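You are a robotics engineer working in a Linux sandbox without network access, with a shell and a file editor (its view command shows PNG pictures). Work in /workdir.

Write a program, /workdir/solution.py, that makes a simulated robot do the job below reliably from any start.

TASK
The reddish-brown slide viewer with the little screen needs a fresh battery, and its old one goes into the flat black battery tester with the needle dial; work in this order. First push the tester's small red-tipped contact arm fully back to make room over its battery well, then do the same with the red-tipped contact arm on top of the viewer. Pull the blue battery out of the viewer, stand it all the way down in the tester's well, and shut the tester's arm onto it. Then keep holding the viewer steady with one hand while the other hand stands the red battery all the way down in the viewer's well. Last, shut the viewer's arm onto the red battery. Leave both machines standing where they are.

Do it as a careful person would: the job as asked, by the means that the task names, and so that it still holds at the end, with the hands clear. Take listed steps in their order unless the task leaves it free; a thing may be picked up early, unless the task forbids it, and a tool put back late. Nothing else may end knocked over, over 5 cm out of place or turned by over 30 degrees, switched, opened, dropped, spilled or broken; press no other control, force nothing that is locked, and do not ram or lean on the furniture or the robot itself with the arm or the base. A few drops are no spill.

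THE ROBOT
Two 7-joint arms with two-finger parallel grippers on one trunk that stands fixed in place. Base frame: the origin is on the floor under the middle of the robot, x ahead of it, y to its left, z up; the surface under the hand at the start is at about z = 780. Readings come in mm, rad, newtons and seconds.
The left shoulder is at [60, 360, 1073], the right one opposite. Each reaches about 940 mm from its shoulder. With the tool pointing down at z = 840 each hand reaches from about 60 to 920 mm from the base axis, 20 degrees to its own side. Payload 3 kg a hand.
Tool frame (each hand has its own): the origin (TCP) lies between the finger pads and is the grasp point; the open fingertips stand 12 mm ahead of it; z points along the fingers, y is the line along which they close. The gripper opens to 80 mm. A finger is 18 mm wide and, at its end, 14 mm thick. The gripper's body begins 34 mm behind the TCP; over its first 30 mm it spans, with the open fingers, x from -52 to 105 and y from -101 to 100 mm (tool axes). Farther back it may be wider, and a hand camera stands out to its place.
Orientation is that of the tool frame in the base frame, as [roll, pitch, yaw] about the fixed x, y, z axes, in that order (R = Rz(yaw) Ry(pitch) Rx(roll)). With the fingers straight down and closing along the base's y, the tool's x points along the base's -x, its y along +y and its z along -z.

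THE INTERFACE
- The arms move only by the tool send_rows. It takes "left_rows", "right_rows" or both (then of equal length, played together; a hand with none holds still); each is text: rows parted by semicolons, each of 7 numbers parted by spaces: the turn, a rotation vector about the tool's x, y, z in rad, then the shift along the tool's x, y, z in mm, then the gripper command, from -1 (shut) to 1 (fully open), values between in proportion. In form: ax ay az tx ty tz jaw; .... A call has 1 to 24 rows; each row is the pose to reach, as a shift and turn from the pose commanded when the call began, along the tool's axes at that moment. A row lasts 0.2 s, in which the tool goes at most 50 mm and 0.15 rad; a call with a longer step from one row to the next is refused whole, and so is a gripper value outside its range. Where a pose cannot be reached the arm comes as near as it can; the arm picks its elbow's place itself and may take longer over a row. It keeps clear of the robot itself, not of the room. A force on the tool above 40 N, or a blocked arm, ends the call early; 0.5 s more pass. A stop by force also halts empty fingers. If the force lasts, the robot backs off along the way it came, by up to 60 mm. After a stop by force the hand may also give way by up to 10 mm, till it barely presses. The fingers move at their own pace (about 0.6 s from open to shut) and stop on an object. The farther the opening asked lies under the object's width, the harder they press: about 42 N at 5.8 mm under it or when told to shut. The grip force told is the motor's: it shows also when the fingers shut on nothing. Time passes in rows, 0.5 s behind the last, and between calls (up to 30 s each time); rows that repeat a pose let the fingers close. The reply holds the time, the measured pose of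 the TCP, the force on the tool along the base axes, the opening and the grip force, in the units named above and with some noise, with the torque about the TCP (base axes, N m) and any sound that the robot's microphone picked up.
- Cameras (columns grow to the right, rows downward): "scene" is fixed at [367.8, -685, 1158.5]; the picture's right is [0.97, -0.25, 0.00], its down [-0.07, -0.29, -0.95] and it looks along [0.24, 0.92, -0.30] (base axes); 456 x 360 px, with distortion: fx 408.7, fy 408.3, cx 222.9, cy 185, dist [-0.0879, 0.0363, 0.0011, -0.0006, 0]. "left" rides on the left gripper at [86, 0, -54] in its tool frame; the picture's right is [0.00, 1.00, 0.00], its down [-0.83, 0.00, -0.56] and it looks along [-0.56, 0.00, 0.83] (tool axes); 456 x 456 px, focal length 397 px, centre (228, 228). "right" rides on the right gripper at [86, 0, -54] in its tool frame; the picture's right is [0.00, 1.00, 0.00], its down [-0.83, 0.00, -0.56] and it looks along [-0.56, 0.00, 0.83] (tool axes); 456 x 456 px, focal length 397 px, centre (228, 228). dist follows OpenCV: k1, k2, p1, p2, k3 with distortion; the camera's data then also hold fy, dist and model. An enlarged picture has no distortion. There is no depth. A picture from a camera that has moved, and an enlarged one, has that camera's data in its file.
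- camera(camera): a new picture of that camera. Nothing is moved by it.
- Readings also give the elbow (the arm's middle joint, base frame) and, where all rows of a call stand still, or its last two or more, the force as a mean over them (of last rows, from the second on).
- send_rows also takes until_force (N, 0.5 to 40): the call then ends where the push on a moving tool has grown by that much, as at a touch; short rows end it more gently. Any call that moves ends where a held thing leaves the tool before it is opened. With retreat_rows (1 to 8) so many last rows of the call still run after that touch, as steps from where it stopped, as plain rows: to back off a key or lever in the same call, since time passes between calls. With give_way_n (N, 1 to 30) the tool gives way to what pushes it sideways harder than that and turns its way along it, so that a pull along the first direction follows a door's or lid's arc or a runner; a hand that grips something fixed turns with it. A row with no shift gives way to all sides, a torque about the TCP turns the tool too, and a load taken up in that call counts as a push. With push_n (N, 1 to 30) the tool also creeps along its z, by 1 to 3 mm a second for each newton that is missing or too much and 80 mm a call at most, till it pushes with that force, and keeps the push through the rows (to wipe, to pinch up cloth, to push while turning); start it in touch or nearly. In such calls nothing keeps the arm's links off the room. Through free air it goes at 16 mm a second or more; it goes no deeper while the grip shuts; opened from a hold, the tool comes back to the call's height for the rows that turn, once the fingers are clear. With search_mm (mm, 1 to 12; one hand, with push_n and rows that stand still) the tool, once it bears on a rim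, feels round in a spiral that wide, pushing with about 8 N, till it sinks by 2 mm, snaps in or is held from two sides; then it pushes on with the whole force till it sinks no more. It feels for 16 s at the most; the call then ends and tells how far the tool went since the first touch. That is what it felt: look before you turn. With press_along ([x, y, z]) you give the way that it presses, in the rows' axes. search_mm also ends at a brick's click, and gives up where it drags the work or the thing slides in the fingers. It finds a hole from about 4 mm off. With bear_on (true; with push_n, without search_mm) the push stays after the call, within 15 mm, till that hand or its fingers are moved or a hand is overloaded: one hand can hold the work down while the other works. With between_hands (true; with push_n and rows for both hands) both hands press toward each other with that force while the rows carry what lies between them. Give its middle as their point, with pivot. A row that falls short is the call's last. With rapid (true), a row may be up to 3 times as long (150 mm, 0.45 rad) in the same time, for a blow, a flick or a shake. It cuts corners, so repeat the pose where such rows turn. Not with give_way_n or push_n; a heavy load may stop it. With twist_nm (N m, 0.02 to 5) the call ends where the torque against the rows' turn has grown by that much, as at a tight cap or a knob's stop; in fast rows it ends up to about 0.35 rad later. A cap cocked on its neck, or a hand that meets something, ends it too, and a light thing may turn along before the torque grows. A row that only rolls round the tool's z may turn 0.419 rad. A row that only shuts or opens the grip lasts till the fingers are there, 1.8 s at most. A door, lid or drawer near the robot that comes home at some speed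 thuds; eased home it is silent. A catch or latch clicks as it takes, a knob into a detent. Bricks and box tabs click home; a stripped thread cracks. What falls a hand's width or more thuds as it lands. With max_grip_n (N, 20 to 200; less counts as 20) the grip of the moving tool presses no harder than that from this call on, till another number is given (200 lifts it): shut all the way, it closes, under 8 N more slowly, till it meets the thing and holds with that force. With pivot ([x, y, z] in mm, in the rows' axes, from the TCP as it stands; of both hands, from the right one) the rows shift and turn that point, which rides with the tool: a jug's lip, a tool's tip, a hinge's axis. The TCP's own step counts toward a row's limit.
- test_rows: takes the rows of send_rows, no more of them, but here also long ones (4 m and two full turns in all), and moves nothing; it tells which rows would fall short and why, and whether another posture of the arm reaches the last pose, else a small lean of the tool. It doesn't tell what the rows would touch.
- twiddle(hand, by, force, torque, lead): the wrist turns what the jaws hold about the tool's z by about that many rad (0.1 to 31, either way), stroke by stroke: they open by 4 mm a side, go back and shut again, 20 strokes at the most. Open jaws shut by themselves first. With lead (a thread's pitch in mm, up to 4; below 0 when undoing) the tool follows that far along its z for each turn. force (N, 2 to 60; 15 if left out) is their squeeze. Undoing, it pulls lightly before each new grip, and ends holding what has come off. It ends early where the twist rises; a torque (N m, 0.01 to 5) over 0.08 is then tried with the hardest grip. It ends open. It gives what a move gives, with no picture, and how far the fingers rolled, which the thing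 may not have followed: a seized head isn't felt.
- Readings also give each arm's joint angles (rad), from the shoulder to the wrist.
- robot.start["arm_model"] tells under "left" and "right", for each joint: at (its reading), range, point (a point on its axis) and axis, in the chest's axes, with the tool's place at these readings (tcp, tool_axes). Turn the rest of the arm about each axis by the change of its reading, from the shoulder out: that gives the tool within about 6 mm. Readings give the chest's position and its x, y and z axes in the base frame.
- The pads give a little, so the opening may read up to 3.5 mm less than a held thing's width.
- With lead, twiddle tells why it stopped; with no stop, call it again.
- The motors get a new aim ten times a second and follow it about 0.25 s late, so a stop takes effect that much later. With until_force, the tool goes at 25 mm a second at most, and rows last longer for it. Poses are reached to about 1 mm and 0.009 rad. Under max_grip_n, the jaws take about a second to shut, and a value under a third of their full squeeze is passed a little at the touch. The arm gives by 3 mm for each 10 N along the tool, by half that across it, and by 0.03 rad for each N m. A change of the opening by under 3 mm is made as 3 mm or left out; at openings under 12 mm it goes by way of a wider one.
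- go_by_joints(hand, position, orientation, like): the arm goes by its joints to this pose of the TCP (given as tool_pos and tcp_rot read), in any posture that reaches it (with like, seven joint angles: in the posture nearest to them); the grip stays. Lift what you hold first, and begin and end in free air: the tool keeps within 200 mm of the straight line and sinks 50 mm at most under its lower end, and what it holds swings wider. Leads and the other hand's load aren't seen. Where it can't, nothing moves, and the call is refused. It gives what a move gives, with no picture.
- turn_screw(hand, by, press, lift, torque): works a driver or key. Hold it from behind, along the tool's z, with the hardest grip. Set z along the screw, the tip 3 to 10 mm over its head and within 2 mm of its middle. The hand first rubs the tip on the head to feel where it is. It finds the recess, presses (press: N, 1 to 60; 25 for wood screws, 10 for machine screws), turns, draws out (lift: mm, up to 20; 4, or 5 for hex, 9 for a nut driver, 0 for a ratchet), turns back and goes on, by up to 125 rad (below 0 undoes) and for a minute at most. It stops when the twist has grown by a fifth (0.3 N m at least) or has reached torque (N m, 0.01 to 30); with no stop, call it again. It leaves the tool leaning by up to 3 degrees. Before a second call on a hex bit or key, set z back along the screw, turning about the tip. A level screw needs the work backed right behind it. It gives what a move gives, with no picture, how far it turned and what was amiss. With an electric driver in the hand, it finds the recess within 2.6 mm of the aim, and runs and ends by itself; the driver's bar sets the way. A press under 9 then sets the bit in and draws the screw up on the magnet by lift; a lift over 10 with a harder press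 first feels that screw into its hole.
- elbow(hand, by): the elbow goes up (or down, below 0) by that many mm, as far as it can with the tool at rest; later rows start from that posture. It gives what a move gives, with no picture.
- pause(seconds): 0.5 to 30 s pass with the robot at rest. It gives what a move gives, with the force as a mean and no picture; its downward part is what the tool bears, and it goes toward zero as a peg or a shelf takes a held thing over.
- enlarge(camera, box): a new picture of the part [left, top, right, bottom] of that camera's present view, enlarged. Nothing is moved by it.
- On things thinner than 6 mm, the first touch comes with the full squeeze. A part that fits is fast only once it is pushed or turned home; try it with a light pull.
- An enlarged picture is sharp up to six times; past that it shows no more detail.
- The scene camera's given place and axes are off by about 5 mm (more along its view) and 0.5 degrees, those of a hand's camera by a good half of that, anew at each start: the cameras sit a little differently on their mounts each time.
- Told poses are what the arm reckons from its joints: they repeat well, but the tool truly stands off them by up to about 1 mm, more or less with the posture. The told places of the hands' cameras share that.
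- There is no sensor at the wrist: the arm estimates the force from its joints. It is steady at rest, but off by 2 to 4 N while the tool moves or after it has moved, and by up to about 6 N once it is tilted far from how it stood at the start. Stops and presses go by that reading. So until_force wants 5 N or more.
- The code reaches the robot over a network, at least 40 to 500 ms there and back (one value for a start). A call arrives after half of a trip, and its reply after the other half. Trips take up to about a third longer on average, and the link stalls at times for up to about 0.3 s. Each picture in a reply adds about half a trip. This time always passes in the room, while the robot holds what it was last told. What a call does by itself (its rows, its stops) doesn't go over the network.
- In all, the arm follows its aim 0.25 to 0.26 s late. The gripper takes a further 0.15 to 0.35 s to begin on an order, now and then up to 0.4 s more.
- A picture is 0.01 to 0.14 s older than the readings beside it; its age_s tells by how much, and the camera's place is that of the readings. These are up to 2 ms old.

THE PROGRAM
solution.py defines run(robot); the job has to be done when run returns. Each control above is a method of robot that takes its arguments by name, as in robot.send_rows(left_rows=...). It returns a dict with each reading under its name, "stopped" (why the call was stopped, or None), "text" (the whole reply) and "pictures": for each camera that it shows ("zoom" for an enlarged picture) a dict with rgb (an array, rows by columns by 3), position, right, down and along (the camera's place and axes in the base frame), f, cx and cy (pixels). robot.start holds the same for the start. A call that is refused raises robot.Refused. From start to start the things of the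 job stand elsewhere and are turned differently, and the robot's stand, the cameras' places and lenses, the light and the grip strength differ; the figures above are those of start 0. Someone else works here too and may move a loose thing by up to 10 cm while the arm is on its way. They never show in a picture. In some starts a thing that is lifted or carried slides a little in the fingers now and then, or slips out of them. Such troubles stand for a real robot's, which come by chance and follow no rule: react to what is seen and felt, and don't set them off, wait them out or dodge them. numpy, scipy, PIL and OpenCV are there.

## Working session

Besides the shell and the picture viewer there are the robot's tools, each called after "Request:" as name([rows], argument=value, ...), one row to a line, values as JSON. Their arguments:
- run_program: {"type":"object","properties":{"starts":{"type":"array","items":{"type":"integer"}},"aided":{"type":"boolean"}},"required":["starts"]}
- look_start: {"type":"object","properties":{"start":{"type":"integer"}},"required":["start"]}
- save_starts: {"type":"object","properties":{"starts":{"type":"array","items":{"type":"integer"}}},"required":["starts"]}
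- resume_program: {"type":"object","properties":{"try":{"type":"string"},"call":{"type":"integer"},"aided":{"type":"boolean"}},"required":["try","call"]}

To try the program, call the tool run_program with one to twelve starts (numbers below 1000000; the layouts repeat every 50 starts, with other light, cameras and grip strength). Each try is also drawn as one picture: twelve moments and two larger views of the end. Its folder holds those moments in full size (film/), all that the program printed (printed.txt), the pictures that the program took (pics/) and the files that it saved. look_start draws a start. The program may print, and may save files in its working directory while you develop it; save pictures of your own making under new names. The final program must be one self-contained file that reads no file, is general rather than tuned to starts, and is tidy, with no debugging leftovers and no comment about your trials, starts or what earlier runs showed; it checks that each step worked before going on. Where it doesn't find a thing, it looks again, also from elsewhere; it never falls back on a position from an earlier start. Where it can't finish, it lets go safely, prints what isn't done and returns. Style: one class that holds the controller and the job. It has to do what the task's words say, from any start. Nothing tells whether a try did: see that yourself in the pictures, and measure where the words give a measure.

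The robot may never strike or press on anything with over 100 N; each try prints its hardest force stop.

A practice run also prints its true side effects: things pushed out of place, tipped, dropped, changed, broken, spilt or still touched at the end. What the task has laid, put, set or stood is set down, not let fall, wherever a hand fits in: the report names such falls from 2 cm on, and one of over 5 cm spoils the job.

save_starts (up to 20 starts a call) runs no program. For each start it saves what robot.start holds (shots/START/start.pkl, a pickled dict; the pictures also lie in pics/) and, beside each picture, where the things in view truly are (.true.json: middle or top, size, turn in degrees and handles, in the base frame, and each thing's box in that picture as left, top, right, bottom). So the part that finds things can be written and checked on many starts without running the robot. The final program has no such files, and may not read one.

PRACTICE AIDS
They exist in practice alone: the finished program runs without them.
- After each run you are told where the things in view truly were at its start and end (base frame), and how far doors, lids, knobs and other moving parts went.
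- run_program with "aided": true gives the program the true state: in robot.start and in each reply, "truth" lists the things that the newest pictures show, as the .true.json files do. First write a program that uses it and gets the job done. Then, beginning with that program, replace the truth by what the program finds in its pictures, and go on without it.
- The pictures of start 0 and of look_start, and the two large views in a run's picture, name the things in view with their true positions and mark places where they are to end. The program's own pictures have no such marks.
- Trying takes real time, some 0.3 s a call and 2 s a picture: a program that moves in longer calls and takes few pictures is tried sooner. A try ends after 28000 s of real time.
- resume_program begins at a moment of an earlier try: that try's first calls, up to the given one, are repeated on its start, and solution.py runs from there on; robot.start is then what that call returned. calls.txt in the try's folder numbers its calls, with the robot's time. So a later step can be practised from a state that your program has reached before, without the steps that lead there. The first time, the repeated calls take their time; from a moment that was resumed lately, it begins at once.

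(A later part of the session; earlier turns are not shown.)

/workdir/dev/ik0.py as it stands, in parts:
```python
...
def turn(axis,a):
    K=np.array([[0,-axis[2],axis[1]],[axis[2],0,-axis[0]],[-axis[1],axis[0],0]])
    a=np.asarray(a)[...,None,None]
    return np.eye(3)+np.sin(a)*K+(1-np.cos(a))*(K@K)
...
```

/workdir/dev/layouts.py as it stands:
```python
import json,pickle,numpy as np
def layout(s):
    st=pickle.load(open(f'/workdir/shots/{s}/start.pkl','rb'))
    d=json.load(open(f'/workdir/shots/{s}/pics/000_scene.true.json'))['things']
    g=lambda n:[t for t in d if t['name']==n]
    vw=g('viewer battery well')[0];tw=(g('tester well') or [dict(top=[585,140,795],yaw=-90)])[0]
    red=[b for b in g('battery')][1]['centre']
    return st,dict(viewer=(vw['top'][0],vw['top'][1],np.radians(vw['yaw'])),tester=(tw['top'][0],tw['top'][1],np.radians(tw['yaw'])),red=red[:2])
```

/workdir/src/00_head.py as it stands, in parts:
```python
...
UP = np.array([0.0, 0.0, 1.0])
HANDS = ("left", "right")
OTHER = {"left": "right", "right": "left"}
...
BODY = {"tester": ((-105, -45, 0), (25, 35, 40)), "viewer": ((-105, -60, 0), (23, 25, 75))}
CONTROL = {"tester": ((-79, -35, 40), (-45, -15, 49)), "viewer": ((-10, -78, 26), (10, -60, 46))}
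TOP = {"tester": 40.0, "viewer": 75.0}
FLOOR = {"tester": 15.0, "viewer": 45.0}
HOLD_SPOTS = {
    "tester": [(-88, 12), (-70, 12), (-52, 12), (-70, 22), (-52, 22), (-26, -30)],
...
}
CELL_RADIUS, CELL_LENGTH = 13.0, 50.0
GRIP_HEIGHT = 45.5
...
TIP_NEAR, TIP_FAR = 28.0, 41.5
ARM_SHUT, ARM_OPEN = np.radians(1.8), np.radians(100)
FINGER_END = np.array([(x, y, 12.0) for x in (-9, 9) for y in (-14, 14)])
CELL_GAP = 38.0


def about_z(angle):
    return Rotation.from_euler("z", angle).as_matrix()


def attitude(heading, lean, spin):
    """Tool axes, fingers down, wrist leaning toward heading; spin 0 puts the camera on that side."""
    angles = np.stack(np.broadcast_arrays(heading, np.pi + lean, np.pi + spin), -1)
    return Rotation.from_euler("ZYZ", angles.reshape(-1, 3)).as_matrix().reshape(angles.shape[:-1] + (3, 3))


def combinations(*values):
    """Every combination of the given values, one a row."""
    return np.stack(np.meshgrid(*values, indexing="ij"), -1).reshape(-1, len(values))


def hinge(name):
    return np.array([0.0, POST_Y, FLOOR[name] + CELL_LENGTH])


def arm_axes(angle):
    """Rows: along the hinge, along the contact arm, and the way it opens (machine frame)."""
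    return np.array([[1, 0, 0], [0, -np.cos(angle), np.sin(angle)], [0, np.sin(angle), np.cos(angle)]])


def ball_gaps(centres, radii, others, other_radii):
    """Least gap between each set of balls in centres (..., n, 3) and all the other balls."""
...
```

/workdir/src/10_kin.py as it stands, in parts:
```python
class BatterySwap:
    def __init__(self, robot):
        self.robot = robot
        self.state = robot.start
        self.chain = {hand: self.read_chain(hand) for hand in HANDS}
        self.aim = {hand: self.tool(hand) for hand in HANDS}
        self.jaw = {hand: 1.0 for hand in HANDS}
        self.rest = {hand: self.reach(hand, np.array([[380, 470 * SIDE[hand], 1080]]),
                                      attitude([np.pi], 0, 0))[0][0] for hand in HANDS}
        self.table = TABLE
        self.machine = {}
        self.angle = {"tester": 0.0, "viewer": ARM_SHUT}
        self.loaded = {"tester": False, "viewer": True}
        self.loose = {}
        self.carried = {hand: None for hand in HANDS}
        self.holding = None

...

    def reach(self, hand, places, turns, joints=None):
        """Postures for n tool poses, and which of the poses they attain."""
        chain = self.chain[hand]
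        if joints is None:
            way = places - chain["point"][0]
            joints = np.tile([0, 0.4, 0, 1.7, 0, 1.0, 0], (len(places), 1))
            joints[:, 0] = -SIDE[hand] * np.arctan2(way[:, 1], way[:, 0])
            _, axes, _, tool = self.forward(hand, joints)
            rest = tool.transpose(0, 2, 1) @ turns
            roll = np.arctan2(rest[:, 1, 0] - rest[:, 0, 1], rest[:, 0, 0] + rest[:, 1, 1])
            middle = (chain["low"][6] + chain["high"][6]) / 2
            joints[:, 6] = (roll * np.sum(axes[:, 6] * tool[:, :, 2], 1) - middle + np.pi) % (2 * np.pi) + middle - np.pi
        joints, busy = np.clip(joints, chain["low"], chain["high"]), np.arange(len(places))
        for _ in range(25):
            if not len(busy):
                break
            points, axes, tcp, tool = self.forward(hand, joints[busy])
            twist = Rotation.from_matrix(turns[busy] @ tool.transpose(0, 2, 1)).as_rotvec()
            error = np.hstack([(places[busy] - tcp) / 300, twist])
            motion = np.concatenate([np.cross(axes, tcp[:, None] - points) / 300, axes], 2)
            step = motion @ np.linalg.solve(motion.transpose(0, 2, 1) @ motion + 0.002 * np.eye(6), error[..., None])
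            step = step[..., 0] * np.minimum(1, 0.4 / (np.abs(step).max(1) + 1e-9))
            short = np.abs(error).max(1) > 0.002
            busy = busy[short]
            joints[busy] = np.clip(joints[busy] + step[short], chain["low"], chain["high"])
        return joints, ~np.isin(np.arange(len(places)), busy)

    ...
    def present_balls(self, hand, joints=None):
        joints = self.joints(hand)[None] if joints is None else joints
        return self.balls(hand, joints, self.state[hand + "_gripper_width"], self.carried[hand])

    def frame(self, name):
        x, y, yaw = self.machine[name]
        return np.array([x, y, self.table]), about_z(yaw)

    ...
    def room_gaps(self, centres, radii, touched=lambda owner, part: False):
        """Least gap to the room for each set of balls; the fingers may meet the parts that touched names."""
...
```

```bash
cd /workdir; python3 - <<'E'
import re
s=open('src/00_head.py').read()
a=s.index('HOLD_SPOTS');b=s.index('CELL_RADIUS')
s=s[:a]+s[b:]
s=s.replace('"tester": ((-79, -35, 40), (-45, -15, 49))','"tester": ((-83, -39, 40), (-41, -11, 52))')
open('src/00_head.py','w').write(s)
s=open('src/10_kin.py').read()
s=s.replace('''    def reach(self, hand, places, turns, joints=None):
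        """Postures for n tool poses, and which of the poses they attain."""''','''    def reach(self, hand, places, turns, joints=None, variety=0.0):
        """Postures for n tool poses, and which of the poses they attain; variety scatters elbow and wrist."""''')
s=s.replace('''            _, axes, _, tool = self.forward(hand, joints)
            rest =''','''            swivel, roll = variety * self.random.normal(size=(2, len(places)))
            joints += np.outer(swivel, [-0.8, 0, 1, 0, 0, 0, 0]) + np.outer(roll, [0, 0, 0, 0, 2, 0, 0])
            _, axes, _, tool = self.forward(hand, joints)
            rest =''')
s=s.replace('''        self.state = robot.start
''','''        self.state = robot.start
        self.random = np.random.default_rng(1)
''')
open('src/10_kin.py','w').write(s)
E
cat > src/20_plan.py <<'E'
    # ---------------------------------------------------------------- planning

    def feasible(self, hand, turns, paths, costs, touched, variety, gap=0.0, **notes):
        """The ways (fixed tool axes, a path that starts in free air) that the hand can follow, cheapest first."""
        keep, joints, postures, balls = np.arange(len(turns)), None, [], []
        rooms = np.full(len(turns), np.inf)
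        for k in range(paths.shape[1]):
            joints, good = self.reach(hand, paths[keep, k], turns[keep], joints, variety)
            centres, radii = self.balls(hand, joints, gap)
            rooms = np.minimum(rooms, self.room_gaps(centres, radii, touched))
            good &= rooms > 2
            postures, balls = [p[good] for p in postures + [joints]], [b[good] for b in balls + [centres]]
            keep, joints, rooms = keep[good], joints[good], rooms[good]
        chain = self.chain[hand]
        slack = np.min([np.minimum(p - chain["low"], chain["high"] - p).min(1) for p in postures], 0)
        costs = (costs[keep] + 0.5 * np.maximum(12 - rooms, 0) + 25 * np.maximum(0.2 - slack, 0)
                 + 2 * joints[:, 2] ** 2 + joints[:, 4] ** 2)
        return [dict(hand=hand, turn=turns[keep[i]], path=paths[keep[i]], joints=postures[0][i], cost=costs[i],
                     balls=np.stack([b[i] for b in balls]), radii=radii,
                     **{key: values[keep[i]] for key, values in notes.items()}) for i in np.argsort(costs)]

    def ways_to_hold(self, name, hand, effort):
        """Ways to press the shut fingertips on a free patch of the machine's top."""
        origin, axes = self.frame(name)
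        low, high = np.array(BODY[name], float)[:, :2]
        spots = np.clip(self.random.uniform(low, high, (3000 * effort, 2)), low + 11, high - 11)
        slot = (name == "viewer") & (np.abs(spots[:, 1]) < 8)
        spots = spots[~slot & ((spots[:, 0] < -35) | (spots[:, 1] < -35))]
        heading, lean = self.random.uniform((0, 0.15), (2 * np.pi, 1.35), (len(spots), 2)).T
        turns = attitude(heading, lean, self.random.choice([0, np.pi], len(spots)))
        edge = 12 * turns[:, :, 2] - 9 * turns[:, :, 0] * np.sign(turns[:, 2:, 0])
        places = origin + np.c_[spots, np.full(len(spots), TOP[name])] @ axes.T - edge
        costs = 4 * lean ** 2 + 0.06 * np.abs(spots - (low + high) / 2).sum(1)
        return self.feasible(hand, turns, np.stack([places + 50 * UP, places], 1), costs,
                             lambda owner, part: (owner, part) == (name, "body"), 0.2 * effort ** 0.7,
                             tag=np.c_[spots, heading, lean, np.pi*(turns[:,2,0]>0)])

    def push_place(self, name, turn, angle, anchor, spot, opening):
        """TCP at which the shut fingertips meet the arm, their anchor over spot (all in the machine frame)."""
        axes = arm_axes(angle)
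        away = axes[2] * (-1 if opening else 1)
        place = hinge(name) + np.r_[spot, 0] @ axes - anchor
        surface = ARM_SURFACE * [1, 1, 0 if opening else 1] + [0, 0, 0.5]
        starts, way = (hinge(name) + surface @ axes - place) @ turn, away @ turn + 1e-9
        bounds = (np.array([[-9, -14, -12], [9, 14, 12]])[:, None] - starts) / way
        enter, leave = bounds.min(0).max(1), bounds.max(0).min(1)
        return place - away * enter[enter < leave].min()

    def opening_path(self, name, turn):
        """TCP places that bring a fingertip corner under the arm's tip and carry it back to its stop."""
        corners = FINGER_END @ turn.T
        anchor = corners[np.argmax(corners[:, 1] + corners[:, 2])]
        outward = -turn[:, 2] * [1, 1, 0] / np.hypot(*turn[:2, 2])
        bearing = np.degrees(np.arctan2(outward[0], -outward[1]))
        across = np.sign(bearing) * np.interp(abs(bearing), [0, 20, 45, 70, 90], [14, 9, 6.5, 4.5, 3])
        sweep = []
        for angle in np.linspace(self.angle[name], ARM_OPEN + 0.06, 10):
            deeper = 3 * np.clip(angle / 0.4, 0, 1)
            sweep.append(self.push_place(name, turn, angle, anchor, (across - np.sign(across) * deeper, 36 - deeper), True))
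        entry = sweep[0] - 6 * arm_axes(self.angle[name])[2]
        entry[2] = max(entry[2], TOP[name] + 3 - corners[:, 2].min())
        aside = entry + 14 * outward
        return np.array([aside + 65 * UP - 15 * turn[:, 2], aside, entry] + sweep[1:])

    def shutting_path(self, name, turn):
        """TCP places that bring the fingertips behind the arm and carry it down onto the battery."""
        corners = FINGER_END @ turn.T
        weights = np.exp(-(corners[:, 1] + corners[:, 2]) / 4)
        anchor = weights @ corners / weights.sum()
        sweep = [self.push_place(name, turn, angle, anchor, (0, 32 + 3 * np.cos(angle)), False)
                 for angle in np.linspace(self.angle[name], ARM_SHUT, 10)]
        behind = sweep[0] + 7 * arm_axes(self.angle[name])[2]
        return np.array([behind + 50 * UP, behind + 20 * UP, behind] + sweep[1:])

    def ways_to_swing(self, name, opening, effort):
        """Ways for either hand to push the contact arm open or shut."""
        origin, axes = self.frame(name)
        leans = (0.45, 1.05) if opening else (0.03, 0.7)
        bearing, lean = self.random.uniform((-2.1, leans[0]), (2.1, leans[1]), (100 * effort, 2)).T
        spin = self.random.choice([0, np.pi], len(lean))
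        local = attitude(bearing - np.pi / 2, lean, spin)
        make = self.opening_path if opening else self.shutting_path
        paths = origin + np.array([make(name, turn) for turn in local]) @ axes.T
        costs = 4 * (spin == 0) + 8 * np.abs(lean - (0.7 if opening else 0.25))
        return [way for hand in HANDS for way in self.feasible(
            hand, axes @ local, paths[:, [0, 1, 2, 5, 8, 11]], costs,
            lambda owner, part: owner == name and part != "control", 0.15 * effort ** 0.7, tag=np.c_[bearing, lean, spin])]

    def ways_at_well(self, name, hand, grips, effort):
        """Ways to have the fingers round the head of a battery that stands in the well."""
        origin, axes = self.frame(name)
        grips = np.tile(grips, (1 + 60 * effort // len(grips), 1))
        lean, spin = grips.T
        skew = self.random.uniform(-0.44, 0.44, len(grips))
        turns = axes @ attitude(skew - np.pi / 2, lean, spin)
        paths = (origin + FLOOR[name] * UP - grip_offset(turns))[:, None] + np.outer([85, 40, 0], UP)
        costs = 25 * skew ** 2 + 8 * np.abs(lean - 0.25) + 2 * (spin == 0)
        return self.feasible(hand, turns, paths, costs, lambda owner, part: owner == name and part != "control",
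                             0.15 * effort ** 0.7, CELL_GAP, grip=grips, tag=np.c_[skew, lean, spin])

    def pair_up(self, name, ways_for):
        """The best of the ways together with a hold of the other hand that leaves it room, or (None, None)."""
        best, chosen = np.inf, (None, None)
        for effort in (1, 5):
            holds = {}
            for way in sorted(ways_for(effort), key=lambda way: way["cost"]):
                if way["cost"] + 4 >= best:
                    break
                hand = OTHER[way["hand"]]
                if hand not in holds:
                    holds[hand] = self.ways_to_hold(name, hand, effort)
                options = [hold for hold in holds[hand] if hold["cost"] + way["cost"] < best]
                if not options:
                    continue
                centres, radii = np.stack([hold["balls"][-1] for hold in options]), options[0]["radii"]
                near = np.flatnonzero(ball_gaps(centres[:, ::4], radii[::4], way["balls"][-1], way["radii"]) > 8)
                for i, gap in zip(near, ball_gaps(centres[near], radii, way["balls"], way["radii"])):
                    cost = way["cost"] + options[i]["cost"] + max(28 - gap, 0)
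                    if gap > 8 and cost < best:
                        best, chosen = cost, (dict(way, gap=gap), options[i])
            if best < 22:
                break
        return chosen

E
python3 - <<'E'
s=open('/workdir/src/00_head.py').read()
s=s.replace('''def hinge(name):''','''def grip_offset(turns):
    """From the TCP to the foot of a standing battery held by its head; a leaning hand stands back a little."""
    forward = turns[..., 2] * [1, 1, 0]
    return 8 * forward - GRIP_HEIGHT * UP


def hinge(name):''')
s=s.replace('''CELL_GAP = 38.0
''','''ARM_SURFACE = np.array([(x, y, 5) for x in range(-8, 9) for y in np.linspace(TIP_NEAR, TIP_FAR, 14)]
                       + [(x, y, 2) for x in (-5, 0, 5) for y in range(8, 28, 3)])
CELL_GAP = 38.0
GRIPS = np.array([(lean, spin) for lean in (0.03, 0.15, 0.3, 0.45, 0.6) for spin in (np.pi, 0)])
''')
open('/workdir/src/00_head.py','w').write(s)
E
cat > dev/evalplan.py <<'E'
import sys,time,glob,os;sys.path.insert(0,'dev')
os.environ['OMP_NUM_THREADS']='1';os.environ['OPENBLAS_NUM_THREADS']='1'
from layouts import layout
exec(''.join(open(f).read() for f in sorted(glob.glob('src/[0-3]*.py'))))
class R: pass
def show(w,h):
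    if w is None: return 'NONE'
    return '%s%s c%.0f gap%.0f q%s| %s %s c%.0f q%s'%(w['hand'][0],np.degrees(w['tag']).round().astype(int),w['cost'],w['gap'],w['joints'][[2,4,5]].round(1),h['tag'][:2].astype(int),np.degrees(h['tag'][2:]).round().astype(int),h['cost'],h['joints'][[2,4,5]].round(1))
for s in eval(sys.argv[1]):
    st,lay=layout(s%40);r=R();r.start=st;b=BatterySwap(r)
    if s>=40:
        g=np.random.default_rng(s)
        while True:
            v=(g.uniform(410,815),g.uniform(-380,20),g.uniform(-np.pi,np.pi));c=np.array(v[:2])+about_z(v[2])[:2,:2]@[-41,-17]
            if 450<c[0]<790 and -370<c[1]<15 and np.hypot(c[0]-lay['tester'][0]+5,c[1]-lay['tester'][1]-40)>165 and np.hypot(*(c-lay['red']))>120 and np.hypot(c[0]-60,c[1]-360)<920: break
        lay['viewer']=v
    b.machine={k:lay[k] for k in('tester','viewer')};b.loose={'red':(np.array([*lay['red'],780.]),UP)}
    print(s,np.round(lay['viewer'][:2]),np.degrees(lay['viewer'][2]).round())
    def T(label,n,f): t0=time.time();print('  ',label,n,show(*b.pair_up(n,f)),'%.1fs'%(time.time()-t0))
    for n in('tester','viewer'):
        T('open',n,lambda e:b.ways_to_swing(n,True,e));b.angle[n]=ARM_OPEN
    T('well','viewer',lambda e:[w for h in HANDS for w in b.ways_at_well('viewer',h,GRIPS,e)])
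    for n in('tester','viewer'):
        b.loaded[n]=True;T('shut',n,lambda e:b.ways_to_swing(n,False,e));b.angle[n]=0
    sys.stdout.flush()
E
python3 dev/evalplan.py [0,22,24,28,39]
```

```text
0 [637. -78.] -111.0
   open tester r[ 22  27 180] c5 gap29 q[-0.3 -0.1  0.2]| [-74  24] [57 41  0] c6 q[0.1 0.6 1.2] 0.6s
   open viewer r[115  37 180] c1 gap34 q[0.6 0.7 0.7]| [-73 -20] [47 37  0] c4 q[0.4 0.3 1.2] 0.9s
   well viewer r[24 34  0] c10 gap26 q[-0.6 -0.5  0.1]| [-72  11] [42 37  0] c6 q[-0.1  0.6  1.5] 0.8s
   shut tester r[ 39  18 180] c1 gap28 q[ 0.1 -0.   0.6]| [-92   4] [ 42  68 180] c10 q[-0.   0.8  1.9] 0.7s
   shut viewer r[-68   9 180] c1 gap30 q[-0.1 -0.1  1.1]| [-88 -21] [54 49  0] c7 q[0.7 0.3 1.2] 0.8s
22 [ 711. -140.] 104.0
   open tester r[120  35 180] c1 gap31 q[0.3 0.6 0.9]| [-45  24] [93 42  0] c6 q[0.2 1.  0.8] 0.6s
   open viewer l[ 72  44 180] c1 gap29 q[0.3 0.6 0.9]| [-43  14] [273  38   0] c5 q[0.5 0.5 0.8] 0.6s
   well viewer r[ 6 26  0] c4 gap24 q[-0.1  0.1  1.8]| [-74  14] [194  51   0] c15 q[-0.4 -0.5  0.9] 1.7s
   shut tester r[ 41  14 180] c0 gap33 q[-0.   0.   0.7]| [-94   4] [ 53  70 180] c10 q[0.4 0.6 1.6] 0.7s
   shut viewer l[ 57  26 180] c2 gap33 q[0.  0.5 1.1]| [-57   9] [283  52   0] c7 q[0.2 0.8 1.3] 0.7s
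24 [ 725. -150.] 139.0
   open tester r[120  35 180] c1 gap31 q[0.3 0.6 0.9]| [-45  24] [93 42  0] c6 q[0.2 1.  0.8] 0.6s
   open viewer l[ 53  46 180] c2 gap32 q[0.3 0.8 0.6]| [-63  12] [264  43   0] c6 q[0.2 0.8 0.9] 0.7s
   well viewer l[25 34  0] c14 gap33 q[0.  0.6 1.2]| [-74  14] [263  36   0] c6 q[0.3 0.5 0.8] 0.5s
   shut tester r[ 39  18 180] c1 gap28 q[ 0.1 -0.1  0.6]| [-92   4] [ 42  68 180] c10 q[-0.1  0.7  1.9] 0.7s
   shut viewer l[76 27  0] c6 gap28 q[-0.   0.2  0.6]| [-78 -33] [282  51 180] c7 q[-0.1  1.   1.5] 0.8s
28 [ 584. -353.] 157.0
   open tester r[120  35 180] c1 gap30 q[0.3 0.6 0.9]| [-45  24] [93 42  0] c6 q[0.3 1.1 0.7] 0.6s
   open viewer l[ 70  42 180] c1 gap33 q[ 0.1 -0.7  0.2]| [-61 -15] [336  42   0] c4 q[0.2 0.1 1.7] 0.7s
   well viewer l[25 34  0] c12 gap29 q[-0.   0.5  0.8]| [-94  -9] [324  44   0] c6 q[0.  0.3 1.8] 0.5s
   shut tester r[ 39  18 180] c1 gap28 q[ 0.1 -0.   0.5]| [-92   4] [ 42  68 180] c10 q[-0.1  0.8  1.8] 0.7s
   shut viewer l[49 37  0] c10 gap29 q[0.1 0.1 0.6]| [-71   8] [320  39   0] c5 q[0.2 0.2 1.6] 0.7s
39 [ 769. -148.] 68.0
   open tester r[120  35 180] c1 gap31 q[0.3 0.6 0.9]| [-45  24] [93 42  0] c6 q[0.2 1.  0.8] 0.6s
   open viewer r[-51  52 180] c4 gap8 q[0.1 0.8 1.6]| [-35  14] [151  67 180] c17 q[-0.3  0.3 -0.4] 2.3s
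   well viewer r[  5  17 180] c5 gap33 q[-0.1  0.2  1.7]| [-94  10] [168  75 180] c15 q[-0.2 -1.8  0.5] 0.3s
   shut tester r[ 45  16 180] c0 gap32 q[-0.   0.1  0.7]| [-94  24] [69 43  0] c8 q[0.2 0.7 1.1] 0.7s
   shut viewer r[50 15  0] c6 gap27 q[ 0.3 -0.2  1.5]| [-94  14] [185  60 180] c11 q[-0.6 -0.6  0.6] 2.6s
```

```bash
cd /workdir; cat > src/30_move.py <<'E'
    # ---------------------------------------------------------------- moving

    def tool(self, hand):
        return (np.array(self.state[hand + "_tool_pos"], float),
                Rotation.from_euler("xyz", self.state[hand + "_tcp_rot"]).as_matrix())

    def joints(self, hand):
        return np.array(self.state[hand + "_joint angles"], float)

    def settle_aim(self, hand, reply, place, turn):
        """Keep track of the commanded pose, from which the next rows count. True if the hand got there."""
        self.state = reply
        reached, axes = self.tool(hand)
        twist = Rotation.from_matrix(axes.T @ turn).magnitude()
        arrived = not reply["stopped"] and np.linalg.norm(reached - place) < 2.5 and twist < 0.03
        self.aim[hand] = (place, turn) if arrived else (reached, axes)
        return arrived

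    def follow(self, hand, places, step=40.0, jaw=None, linger=0, **options):
        """Move through the places in straight lines, at most step mm a row. True if the hand got there."""
        start, turn = self.aim[hand]
        self.jaw[hand] = self.jaw[hand] if jaw is None else jaw
        points = [start]
        for place, most in zip(places, np.resize(step, len(places))):
            count = max(1, int(np.ceil(np.linalg.norm(place - points[-1]) / most)))
            points += list(np.linspace(points[-1], place, count + 1)[1:])
        points = points[1:] + [points[-1]] * linger
        for first in range(0, len(points), 24):
            start, axes = self.aim[hand]
            part = points[first:first + 24]
            twist = Rotation.from_matrix(axes.T @ turn).as_rotvec()
            rows = ";".join(" ".join(f"{value:.4f}" for value in (*twist, *((point - start) @ axes), self.jaw[hand]))
                            for point in part)
            arrived = self.settle_aim(hand, self.robot.send_rows(**{hand + "_rows": rows}, **options), part[-1], turn)
            if self.state["stopped"]:
                return False
        return arrived

    def shift(self, hand, offset, **options):
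        return self.follow(hand, [self.aim[hand][0] + offset], **options)

    def set_jaw(self, hand, gap):
        if self.jaw[hand] != gap / 40 - 1:
            self.follow(hand, [], jaw=gap / 40 - 1, linger=1)

    def gaps(self, hand, postures):
        """For each posture, the gap to the room and the gap to the other arm."""
        centres, radii = self.present_balls(hand, postures)
        return np.stack([self.room_gaps(centres, radii), ball_gaps(centres, radii, *self.present_balls(OTHER[hand]))], 1)

    def route(self, hand, goal):
        """Postures to pass on a free way to the goal posture, or None."""
        start, chain = self.joints(hand), self.chain[hand]
        ends = self.gaps(hand, np.array([start, goal]))
        if ends[1].min() < 2:
            return None

        def free(a, b, gap_a, gap_b):
            share = np.linspace(0, 1, 3 + int(np.abs(b - a).max() / 0.07))[:, None]
            travelled = share * np.abs(b - a).max()
            wanted = np.minimum(28, np.minimum(gap_a + 25 * travelled, gap_b + 25 * travelled[::-1]) - 4)
            return (self.gaps(hand, a + share * (b - a)) > wanted).all()

        if free(start, goal, *ends):
            return [goal]
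        vias = start + self.random.uniform(0, 1, (900, 1)) * (goal - start)
        vias += self.random.uniform(0, 1, (900, 1)) * (self.rest[hand] - vias) * [1, 1, 1, 1, 0.5, 0.5, 0]
        vias = np.clip(vias + self.random.normal(0, 0.2, vias.shape), chain["low"], chain["high"])
        vias = vias[self.gaps(hand, vias).min(1) > 35]
        detours = np.linalg.norm(vias - start, axis=1) + np.linalg.norm(vias - goal, axis=1)
        for via in vias[np.argsort(detours)]:
            if free(start, via, ends[0], 35) and free(via, goal, 35, ends[1]):
                return [via, goal]
        return None

    def hop(self, hand, goal, pose=None):
        """Go to the posture on a straight line in joint space, in parts where the tool would stray or sink."""
        start = self.joints(hand)
        _, _, places, turns = self.forward(hand, np.linspace(start, goal, 11))
        stray = np.linalg.norm(places - np.linspace(places[0], places[-1], 11), axis=1).max()
        if stray > 170 or places[:, 2].min() < places[[0, -1], 2].min() - 35:
            return self.hop(hand, (start + goal) / 2) and self.hop(hand, goal, pose)
        place, turn = pose or (places[-1], turns[-1])
        try:
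            reply = self.robot.go_by_joints(hand=hand, position=place.tolist(), like=goal.tolist(),
                                            orientation=Rotation.from_matrix(turn).as_euler("xyz").tolist())
        except self.robot.Refused as refusal:
            self.log("refused", hand, refusal)
            return False
        arrived = self.settle_aim(hand, reply, place, turn)
        self.log("hop", hand, arrived, reply["stopped"], (self.joints(hand) - goal).round(2))
        return arrived

    def travel(self, hand, goal, pose=None):
        """Take the arm to the posture, sending the other one aside if it is idle and in the way."""
        stops = self.route(hand, goal)
        if stops is None and self.holding != OTHER[hand] and self.park(OTHER[hand]):
            stops = self.route(hand, goal)
        return stops is not None and all(self.hop(hand, stop) for stop in stops[:-1]) and self.hop(hand, goal, pose)

    def park(self, hand):
        if np.abs(self.joints(hand) - self.rest[hand]).max() < 0.2:
            return True
        stops = self.route(hand, self.rest[hand])
        return stops is not None and all(self.hop(hand, stop) for stop in stops)

    def take_up(self, way):
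        """Bring the hand to the start of a way, with the rest of the way free of the other arm."""
        hand = way["hand"]
        if self.holding != OTHER[hand] and ball_gaps(way["balls"], way["radii"], *self.present_balls(OTHER[hand])).min() < 25:
            if not self.park(OTHER[hand]):
                return False
        return self.travel(hand, way["joints"], (way["path"][0], way["turn"]))

    def hold(self, name, way):
        """Press one hand's fingertips on the machine's top and leave them bearing on it."""
        hand, spot = way["hand"], way["path"][-1]
        self.set_jaw(hand, 0)
        if not self.take_up(way):
            return False
        self.check(hand, name, "holder")
        self.holding = hand
        if not self.follow(hand, [spot + 8 * UP], step=22):
            return False
        self.follow(hand, [], linger=7, push_n=HOLD_FORCE, bear_on=True, press_along=(-way["turn"][2]).tolist())
        self.log("hold", (self.tool(hand)[0] - spot).round(1), self.state[hand + "_wrist_force"], self.state["stopped"])
        return abs(self.tool(hand)[0][2] - spot[2]) < 4 and self.still_held()

    def still_held(self):
        return self.holding is not None and self.state[self.holding + "_wrist_force"][2] > 0.4 * HOLD_FORCE

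    def let_go(self):
        if self.holding:
            hand, self.holding = self.holding, None
            self.aim[hand] = self.tool(hand)
            self.follow(hand, self.aim[hand][0] + np.outer([10, 50], UP), step=[10, 40])

E
cat > src/60_job.py <<'E'
    # ---------------------------------------------------------------- the job

    def engage(self, name, ways_for, gap):
        """Hold the machine with one hand and bring the other to the start of one of the ways."""
        self.let_go()
        way, hold = self.pair_up(name, ways_for)
        if way is None:
            return None
        self.log("plan", way["hand"], np.degrees(way["tag"]).round(), round(way["gap"]), hold["tag"][:2].round(), np.degrees(hold["tag"][2:]).round())
        if not self.hold(name, hold):
            return None
        if not self.carried[way["hand"]]:
            self.set_jaw(way["hand"], gap)
        return way if self.take_up(way) else None

    def swing(self, name, opening):
        """Push the machine's contact arm fully back, or shut it onto the battery."""
        for _ in range(4):
            way = self.engage(name, lambda effort: self.ways_to_swing(name, opening, effort), 0)
            if way is None:
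                continue
            hand = way["hand"]
            self.check(hand, name, "before")
            origin, axes = self.frame(name)
            path = origin + (self.opening_path if opening else self.shutting_path)(name, axes.T @ way["turn"]) @ axes.T
            onward = axes @ (arm_axes(ARM_OPEN)[2] if opening else -UP)
            ok = self.follow(hand, path[1:-1], step=[30, 6] + [9] * 8)
            self.log("swept", ok, self.state["stopped"], self.state[hand + "_wrist_force"])
            self.follow(hand, [path[-1] + (0 if opening else 3) * onward], step=2.5, until_force=8)
            self.log("end", ((self.tool(hand)[0] - path[-1]) @ axes).round(1), self.state["stopped"], self.state[hand + "_wrist_force"])
            back = self.aim[hand][0] - 10 * onward
            self.follow(hand, [back, back + (20 if opening else 40) * UP - 25 * way["turn"][:, 2]], step=[10, 30])
            self.check(hand, name, "after")
            if abs(self.angle[name] - (ARM_OPEN if opening else ARM_SHUT)) < 0.07:
                return
        raise RuntimeError(f"the {name}'s contact arm would not {'open' if opening else 'shut'}")

    def grasp(self, hand, foot):
        """Take the standing battery by its head and lift it."""
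        turn = self.aim[hand][1]
        place = foot - grip_offset(turn)
        self.follow(hand, [place + 22 * UP, place], step=[35, 8])
        self.set_jaw(hand, 0)
        self.carried[hand] = (grip_offset(turn) @ turn, UP @ turn)
        self.log("grasped", self.state[hand + "_gripper_width"], self.state[hand + "_finger_force"], self.state[hand + "_wrist_force"])
        self.check(hand, None, "grasped")
        for k in (3, 3, 4, 25):
            self.shift(hand, k * UP, step=3 if k < 10 else 8, linger=1)
            self.log("lift", self.state[hand + "_wrist_force"], self.state["stopped"], self.state[hand + "_gripper_width"])
        self.shift(hand, 50 * UP, step=25)
        self.check(hand, None, "lifted")

    def insert(self, hand, name):
        """Stand the carried battery all the way down in the well."""
        turn = self.aim[hand][1]
        place = self.frame(name)[0] + FLOOR[name] * UP - turn @ self.carried[hand][0]
        depth = TOP[name] - FLOOR[name]
        self.follow(hand, [place + (depth + 5) * UP], step=20)
        self.check(hand, name, "rim")
        self.follow(hand, [place + (depth - 4) * UP, place + 4 * UP, place - 4 * UP], step=[2.3, 5, 2], until_force=7)
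        self.log("down", (self.tool(hand)[0] - place).round(1), self.state["stopped"], self.state[hand + "_wrist_force"])
        if self.tool(hand)[0][2] > place[2] + 3:
            self.follow(hand, [], linger=2, push_n=12, search_mm=5, press_along=(-turn[2]).tolist())
            self.log("search", (self.tool(hand)[0] - place).round(1), self.state["stopped"], self.state["text"][-300:])
        self.set_jaw(hand, CELL_GAP)
        self.carried[hand], self.loaded[name] = None, True
        self.follow(hand, [place + 25 * UP, place + 85 * UP], step=[10, 30])
        self.check(hand, name, "placed")

    def move_old_battery(self):
        usable = {hand: np.unique([way["grip"] for way in self.ways_at_well("tester", hand, GRIPS, 2)], axis=0) for hand in HANDS}
        way = self.engage("viewer", lambda effort: [way for hand in HANDS if len(usable[hand]) for way in
                                                    self.ways_at_well("viewer", hand, usable[hand], effort)], CELL_GAP)
        hand = way["hand"]
        self.check(hand, "viewer", "before")
        self.grasp(hand, self.frame("viewer")[0] + FLOOR["viewer"] * UP)
        self.loaded["viewer"] = False
        self.let_go()
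        way = self.ways_at_well("tester", hand, way["grip"][None], 2)[0]
        assert self.take_up(way)
        self.check(hand, "tester", "before")
        self.insert(hand, "tester")

    def ways_to_pick(self, colour, hand, grips):
        heading, index = combinations(np.radians(np.arange(0, 360, 15)), np.arange(len(grips))).T
        grips = grips[index.astype(int)]
        turns = attitude(heading, *grips.T)
        paths = (self.loose[colour][0] - grip_offset(turns))[:, None] + np.outer([85, 40, 0], UP)
        return self.feasible(hand, turns, paths, np.zeros(len(turns)), lambda owner, part: owner == colour, 0, 60, grip=grips)

    def load_fresh_battery(self):
        self.let_go()
        usable = {hand: np.unique([way["grip"] for way in self.ways_to_pick("red", hand, GRIPS)], axis=0) for hand in HANDS}
        way, _ = self.pair_up("viewer", lambda effort: [way for hand in HANDS if len(usable[hand]) for way in
                                                        self.ways_at_well("viewer", hand, usable[hand], effort)])
        hand, grip = way["hand"], way["grip"][None]
        pick = min(self.ways_to_pick("red", hand, grip), key=lambda p: p["cost"] + abs(p["joints"][6] - way["joints"][6]))
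        self.set_jaw(hand, 60)
        assert self.take_up(pick)
        self.check(hand, "red", "before")
        self.grasp(hand, self.loose.pop("red")[0])
        way = self.engage("viewer", lambda effort: self.ways_at_well("viewer", hand, grip, effort), 0)
        self.check(hand, "viewer", "before")
        self.insert(hand, "viewer")
        self.log("held", self.state[self.holding + "_wrist_force"])

    def work(self):
        self.survey()
        self.swing("tester", True)
        self.swing("viewer", True)
        self.move_old_battery()
        self.swing("tester", False)
        self.load_fresh_battery()
        self.swing("viewer", False)
        self.let_go()


E
cat > src/90_run.py <<'E'
def run(robot):
    BatterySwap(robot).work()
E
cat > dev/aid.py <<'E'
import pickle, time
def _log(self,*a): print('%5.1f'%self.state['time_s'],*a)
BatterySwap.log=_log
def _absorb(self,rep,quiet=False):
    T=rep.get('truth') or []
    T=T['things'] if isinstance(T,dict) else T
    for t in T:
        n=t['name'];name='tester' if 'tester' in n else 'viewer'
        if n.endswith(' well'):
            new=(t['top'][0],t['top'][1],np.radians(t['yaw']))
            if name in self.machine and np.hypot(*(np.array(new[:2])-self.machine[name][:2]))>2.5: self.log('MOVED',name,self.machine[name][:2],new[:2])
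            self.machine[name]=new
        if n.endswith('contact arm'): self.angle[name]=np.radians(t['now'])
    B=[t for t in T if t['name']=='battery' and t['centre'][0]<790 and abs(t['centre'][2]-805)<2]
    if B and (not quiet or 'red' in self.loose) and not any(self.carried.values()):
        new=np.array([*B[0]['centre'][:2],780.])
        if 'red' in self.loose and np.linalg.norm(new-self.loose['red'][0])>2: self.log('MOVED red',self.loose['red'][0],new)
        self.loose['red']=(new,UP)
    return T
def _check(self,hand,name,tag):
    rep=self.robot.camera(camera=hand);T=_absorb(self,rep,True)
    self.n=getattr(self,'n',0)+1
    pickle.dump(dict(pic=rep['pictures'][hand],truth=T,state={k:v for k,v in self.state.items() if k not in('pictures','truth','text')},hand=hand,name=name,tag=tag,carried=self.carried[hand]),open('%02d_%s_%s_%s.pkl'%(self.n,hand,name,tag),'wb'))
    if tag in('after','placed','lifted'): self.log(tag,name,{k:round(float(np.degrees(v)),1) for k,v in self.angle.items()},[(t['centre'],t['tilt']) for t in T if t['name']=='battery' and t['centre'][0]<820])
BatterySwap.check=_check
def _survey(self):
    _absorb(self,self.robot.start)
    self.machine.setdefault('tester',(585,140,-np.pi/2))
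BatterySwap.survey=_survey
E
sed -i 's/^CELL_GAP = 38.0/CELL_GAP = 38.0\nHOLD_FORCE = 18.0/' src/00_head.py
cat > mk.sh <<'E'
#!/bin/bash
cd /workdir; cat src/*.py "$@" > solution.py; python3 -m py_compile solution.py
E
./mk.sh dev/aid.py; (nohup python3 dev/evalplan.py "range(100,160)" > /tmp/e3.txt 2>&1 &)
```

```text
(no output)
```

Request:
run_program(starts=[20], aided=true)

```text
start 20: the program ran to its end; ended at 190 s after 109 calls; force stops 0; side effects: none; picture: runs/009_start20/film.png
truly, at the start (base frame, mm): tester contact arm middle [577.0, 140.0, 846.0], turned to -0.0 degrees (shut 0.0, open 100.0); viewer contact arm middle [777.0, -36.0, 877.0], turned to 1.8 degrees (shut 0.0, open 100.0); battery middle [785.0, -36.0, 850.0], turned 86.0 degrees; tester well top [585.0, 140.0, 795.0], turned -90.0 degrees; slide viewer middle [770.0, 6.0, 827.0], turned -94.0 degrees; battery middle [417.0, 13.0, 805.0], turned 158.0 degrees; viewer battery well top [785.0, -36.0, 825.0], turned -94.0 degrees; test key middle [560.0, 202.0, 824.0], slid to -0.0 (shut 0.0, open 4.0); battery tester middle [580.0, 180.0, 812.0], turned -90.0 degrees; book plate middle [722.0, 335.0, 780.0], turned -88.0 degrees; old statement middle [722.0, 160.0, 780.0], turned -92.0 degrees; tare key middle [702.0, 486.0, 805.0], slid to -0.0 (shut 0.0, open 4.0); stamp pad middle [550.0, 550.0, 787.0], turned 90.0 degrees; record card middle [850.0, 335.0, 780.0], turned -90.0 degrees; viewer switch middle [716.0, -29.0, 816.0], turned to 0.0 degrees (shut 0.0, open 60.0); letter scale middle [770.0, 530.0, 794.0], turned -95.0 degrees
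truly, at the end (base frame, mm): tester contact arm middle [579.0, 140.0, 847.0], turned to 1.6 degrees (shut 0.0, open 100.0); viewer contact arm middle [778.0, -36.0, 877.0], turned to 1.6 degrees (shut 0.0, open 100.0); battery middle [587.0, 139.0, 820.0], turned 89.0 degrees; tester well top [586.0, 140.0, 795.0], turned -90.0 degrees; slide viewer middle [771.0, 6.0, 827.0], turned -94.0 degrees; battery middle [786.0, -36.0, 850.0], turned 114.0 degrees; viewer battery well top [786.0, -36.0, 825.0], turned -94.0 degrees; viewer switch middle [717.0, -29.0, 816.0], turned to 0.0 degrees (shut 0.0, open 60.0); old statement middle [722.0, 160.0, 780.0], turned -92.0 degrees; seed envelope middle [850.0, 160.0, 780.0], turned -89.0 degrees; rubber stamp middle [875.0, -120.0, 819.0], turned -90.0 degrees; battery tester middle [581.0, 180.0, 812.0], turned -90.0 degrees; staple strip middle [865.0, -230.0, 783.0], turned -90.0 degrees; test key middle [561.0, 202.0, 824.0], slid to -0.0 (shut 0.0, open 4.0); staple strip middle [865.0, -265.0, 783.0], turned -83.0 degrees; seal press middle [1045.0, -10.0, 817.0], turned -85.0 degrees
truly, parts that move: tester contact arm turns from 0 (shut) to 100 (open) degrees: -0 at the start, -0 to 100 on the way, 1.6 at the end; viewer contact arm turns from 0 (shut) to 100 (open) degrees: 1.8 at the start, 1.4 to 100 on the way, 1.6 at the end; test key slides from 0 (shut) to 4 (open) mm: -0 at the start, -0 to -0 on the way, -0 at the end; tare key slides from 0 (shut) to 4 (open) mm: -0 at the start, -0 to -0 on the way, -0 at the end; viewer switch turns from 0 (shut) to 60 (open) degrees: 0 at the start, 0 to 0 on the way, 0 at the end; seal press lever turns from 0 (shut) to 36 (open) degrees: -0 at the start, -0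 to -0 on the way, -0 at the end
00.0, 'viewer': 100.0} [([785.0, -37.0, 934.0], 0), ([417.0, 13.0, 805.0], 0)]
 81.1 hop left True None [ 0.01 -0.   -0.01  0.   -0.01 -0.    0.  ]
 82.5 hop right True None [-0.02  0.    0.03 -0.   -0.03  0.    0.01]
 84.7 hop right True None [-0.01  0.    0.01 -0.   -0.01  0.    0.  ]
 90.1 down [1.  0.3 0. ] None [-0.1, 0.7, 8.6]
 93.6 placed tester {'tester': 100.0, 'viewer': 100.0} [([587.0, 139.0, 820.0], 0), ([417.0, 13.0, 805.0], 0)]
 93.6 plan right [ 36.  17. 180.] 27 [-94.  19.] [82. 43.  0.]
 97.9 hop right True None [ 0.02 -0.   -0.02  0.   -0.01 -0.    0.02]
101.5 hop left True None [-0.01  0.    0.01 -0.   -0.    0.   -0.  ]
105.3 hold [ 0.3 -0.5 -0. ] [-4.2, -2.5, 18.3] None
111.2 hop right True None [-0.04 -0.    0.05 -0.   -0.05 -0.    0.03]
115.4 swept True None [0.0, 0.6, 3.1]
117.0 end [ 0.1  0.5 -1.1] None [1.6, 2.2, 3.7]
118.5 after tester {'tester': 1.4, 'viewer': 100.0} [([587.0, 139.0, 820.0], 0), ([417.0, 13.0, 805.0], 0)]
124.3 hop right True None [-0.02 -0.    0.01  0.   -0.   -0.01 -0.  ]
128.1 grasped 24.6 32.4 [0.0, 1.2, 4.4]
129.6 lift [1.6, 1.7, 0.4] None 24.6
130.8 lift [0.6, 0.3, 2.2] None 24.6
132.2 lift [0.8, -0.2, 1.1] None 24.6
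133.9 lift [1.3, -0.5, 0.1] None 24.6
135.1 lifted None {'tester': 1.6, 'viewer': 100.0} [([587.0, 139.0, 820.0], 0), ([417.0, 13.0, 890.0], 0)]
135.1 plan right [-10.   9. 180.] 28 [-80. -49.] [134.  51.   0.]
140.1 hop right True None [ 0.02  0.   -0.02 -0.   -0.01 -0.    0.02]
142.0 hop left True None [-0.01  0.    0.01 -0.   -0.02  0.01  0.01]
144.6 hop left True None [ 0.   -0.   -0.    0.   -0.    0.    0.01]
148.3 hold [ 1.7 -0.1  0.1] [-1.4, -0.2, 19.2] None
152.3 hop right True None [-0.01  0.    0.01  0.   -0.01 -0.    0.  ]
157.8 down [0.5 0.2 0.4] None [0.0, -1.8, 6.5]
161.3 placed viewer {'tester': 1.6, 'viewer': 100.0} [([587.0, 139.0, 820.0], 0), ([786.0, -36.0, 850.0], 0)]
161.3 held [-0.8, -0.5, 19.3]
162.9 plan right [ 89.  36. 180.] 28 [-87. -21.] [76. 27.  0.]
167.2 hop right True None [ 0.02  0.   -0.02 -0.   -0.01  0.    0.01]
168.7 hop left True None [-0.01  0.    0.01  0.    0.01  0.   -0.01]
171.1 hop left True None [-0.   -0.    0.01  0.   -0.01 -0.    0.  ]
174.8 hold [ 1.1 -0.1  0.1] [-5.8, 0.7, 18.9] None
180.9 hop right True None [ 0.01  0.   -0.03 -0.01  0.03  0.01 -0.01]
185.1 swept True None [1.0, 1.8, 3.3]
186.6 end [ 0.2  0.7 -1.3] None [-0.3, 1.1, 6.9]
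188.2 after viewer {'tester': 1.6, 'viewer': 1.4} [([587.0, 139.0, 820.0], 0), ([787.0, -36.0, 850.0], 0)]
```

```bash
cd /workdir; grep -v " hop " runs/009_start20/printed.txt | head -32; cat /tmp/e3.txt | awk '/^[0-9]/{h=$0;next} /NONE|gap[0-9] |gap1[0-9]/{print h, $0}'; grep -c '^[0-9]' /tmp/e3.txt
```

```text
  0.0 plan right [120.  35. 180.] 31 [-46.  24.] [93. 42.  0.]
  9.9 hold [0.9 0.6 0.3] [-1.9, 0.2, 13.4] None
 19.2 swept True None [-2.9, -0.1, 3.0]
 20.5 end [ 0.5 -1.1 -0.7] None [-4.0, 0.4, 2.7]
 22.6 after tester {'tester': 100.0, 'viewer': 1.8} [([785.0, -36.0, 850.0], 0), ([417.0, 13.0, 805.0], 0)]
 24.2 plan right [103.  42. 180.] 31 [-80. -17.] [58. 24.  0.]
 35.9 hold [ 0.8 -0.2 -0. ] [-3.6, 0.9, 17.6] None
 44.1 swept True None [-1.9, 1.8, 3.4]
 45.5 end [ 0.1 -1.4  0. ] None [-4.4, 1.6, 2.7]
 46.9 after viewer {'tester': 100.0, 'viewer': 100.0} [([785.0, -36.0, 850.0], 0), ([417.0, 13.0, 805.0], 0)]
 48.5 plan right [ -9.   9. 180.] 28 [-94. -40.] [92. 65.  0.]
 56.4 hold [ 1.7 -0.5 -0.1] [-2.1, -0.6, 18.4] None
 68.8 grasped 24.6 33.5 [0.1, 0.2, 2.2]
 70.3 lift [0.2, 0.5, 2.9] None 24.6
 71.5 lift [2.1, 0.2, -0.5] None 24.6
 72.8 lift [-0.5, 2.0, 0.6] None 24.6
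 74.6 lift [0.7, 0.6, 2.3] None 24.6
 75.9 lifted None {'tester': 100.0, 'viewer': 100.0} [([785.0, -37.0, 934.0], 0), ([417.0, 13.0, 805.0], 0)]
 90.1 down [1.  0.3 0. ] None [-0.1, 0.7, 8.6]
 93.6 placed tester {'tester': 100.0, 'viewer': 100.0} [([587.0, 139.0, 820.0], 0), ([417.0, 13.0, 805.0], 0)]
 93.6 plan right [ 36.  17. 180.] 27 [-94.  19.] [82. 43.  0.]
105.3 hold [ 0.3 -0.5 -0. ] [-4.2, -2.5, 18.3] None
115.4 swept True None [0.0, 0.6, 3.1]
117.0 end [ 0.1  0.5 -1.1] None [1.6, 2.2, 3.7]
118.5 after tester {'tester': 1.4, 'viewer': 100.0} [([587.0, 139.0, 820.0], 0), ([417.0, 13.0, 805.0], 0)]
128.1 grasped 24.6 32.4 [0.0, 1.2, 4.4]
129.6 lift [1.6, 1.7, 0.4] None 24.6
130.8 lift [0.6, 0.3, 2.2] None 24.6
132.2 lift [0.8, -0.2, 1.1] None 24.6
133.9 lift [1.3, -0.5, 0.1] None 24.6
135.1 lifted None {'tester': 1.6, 'viewer': 100.0} [([587.0, 139.0, 820.0], 0), ([417.0, 13.0, 890.0], 0)]
135.1 plan right [-10.   9. 180.] 28 [-80. -49.] [134.  51.   0.]
121 [ 666. -261.] 117.0    well viewer r[  5   2 180] c4 gap10 q[ 0.1 -0.1  0.9]| [ 12 -49] [ 80  77 180] c17 q[0.8 0.8 0.9] 1.4s
158 [802. -68.] 34.0    well viewer r[-17  26 180] c6 gap18 q[0.4 0.1 1.3]| [-72  14] [126  63   0] c14 q[0.6 2.  0. ] 1.8s
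60
```

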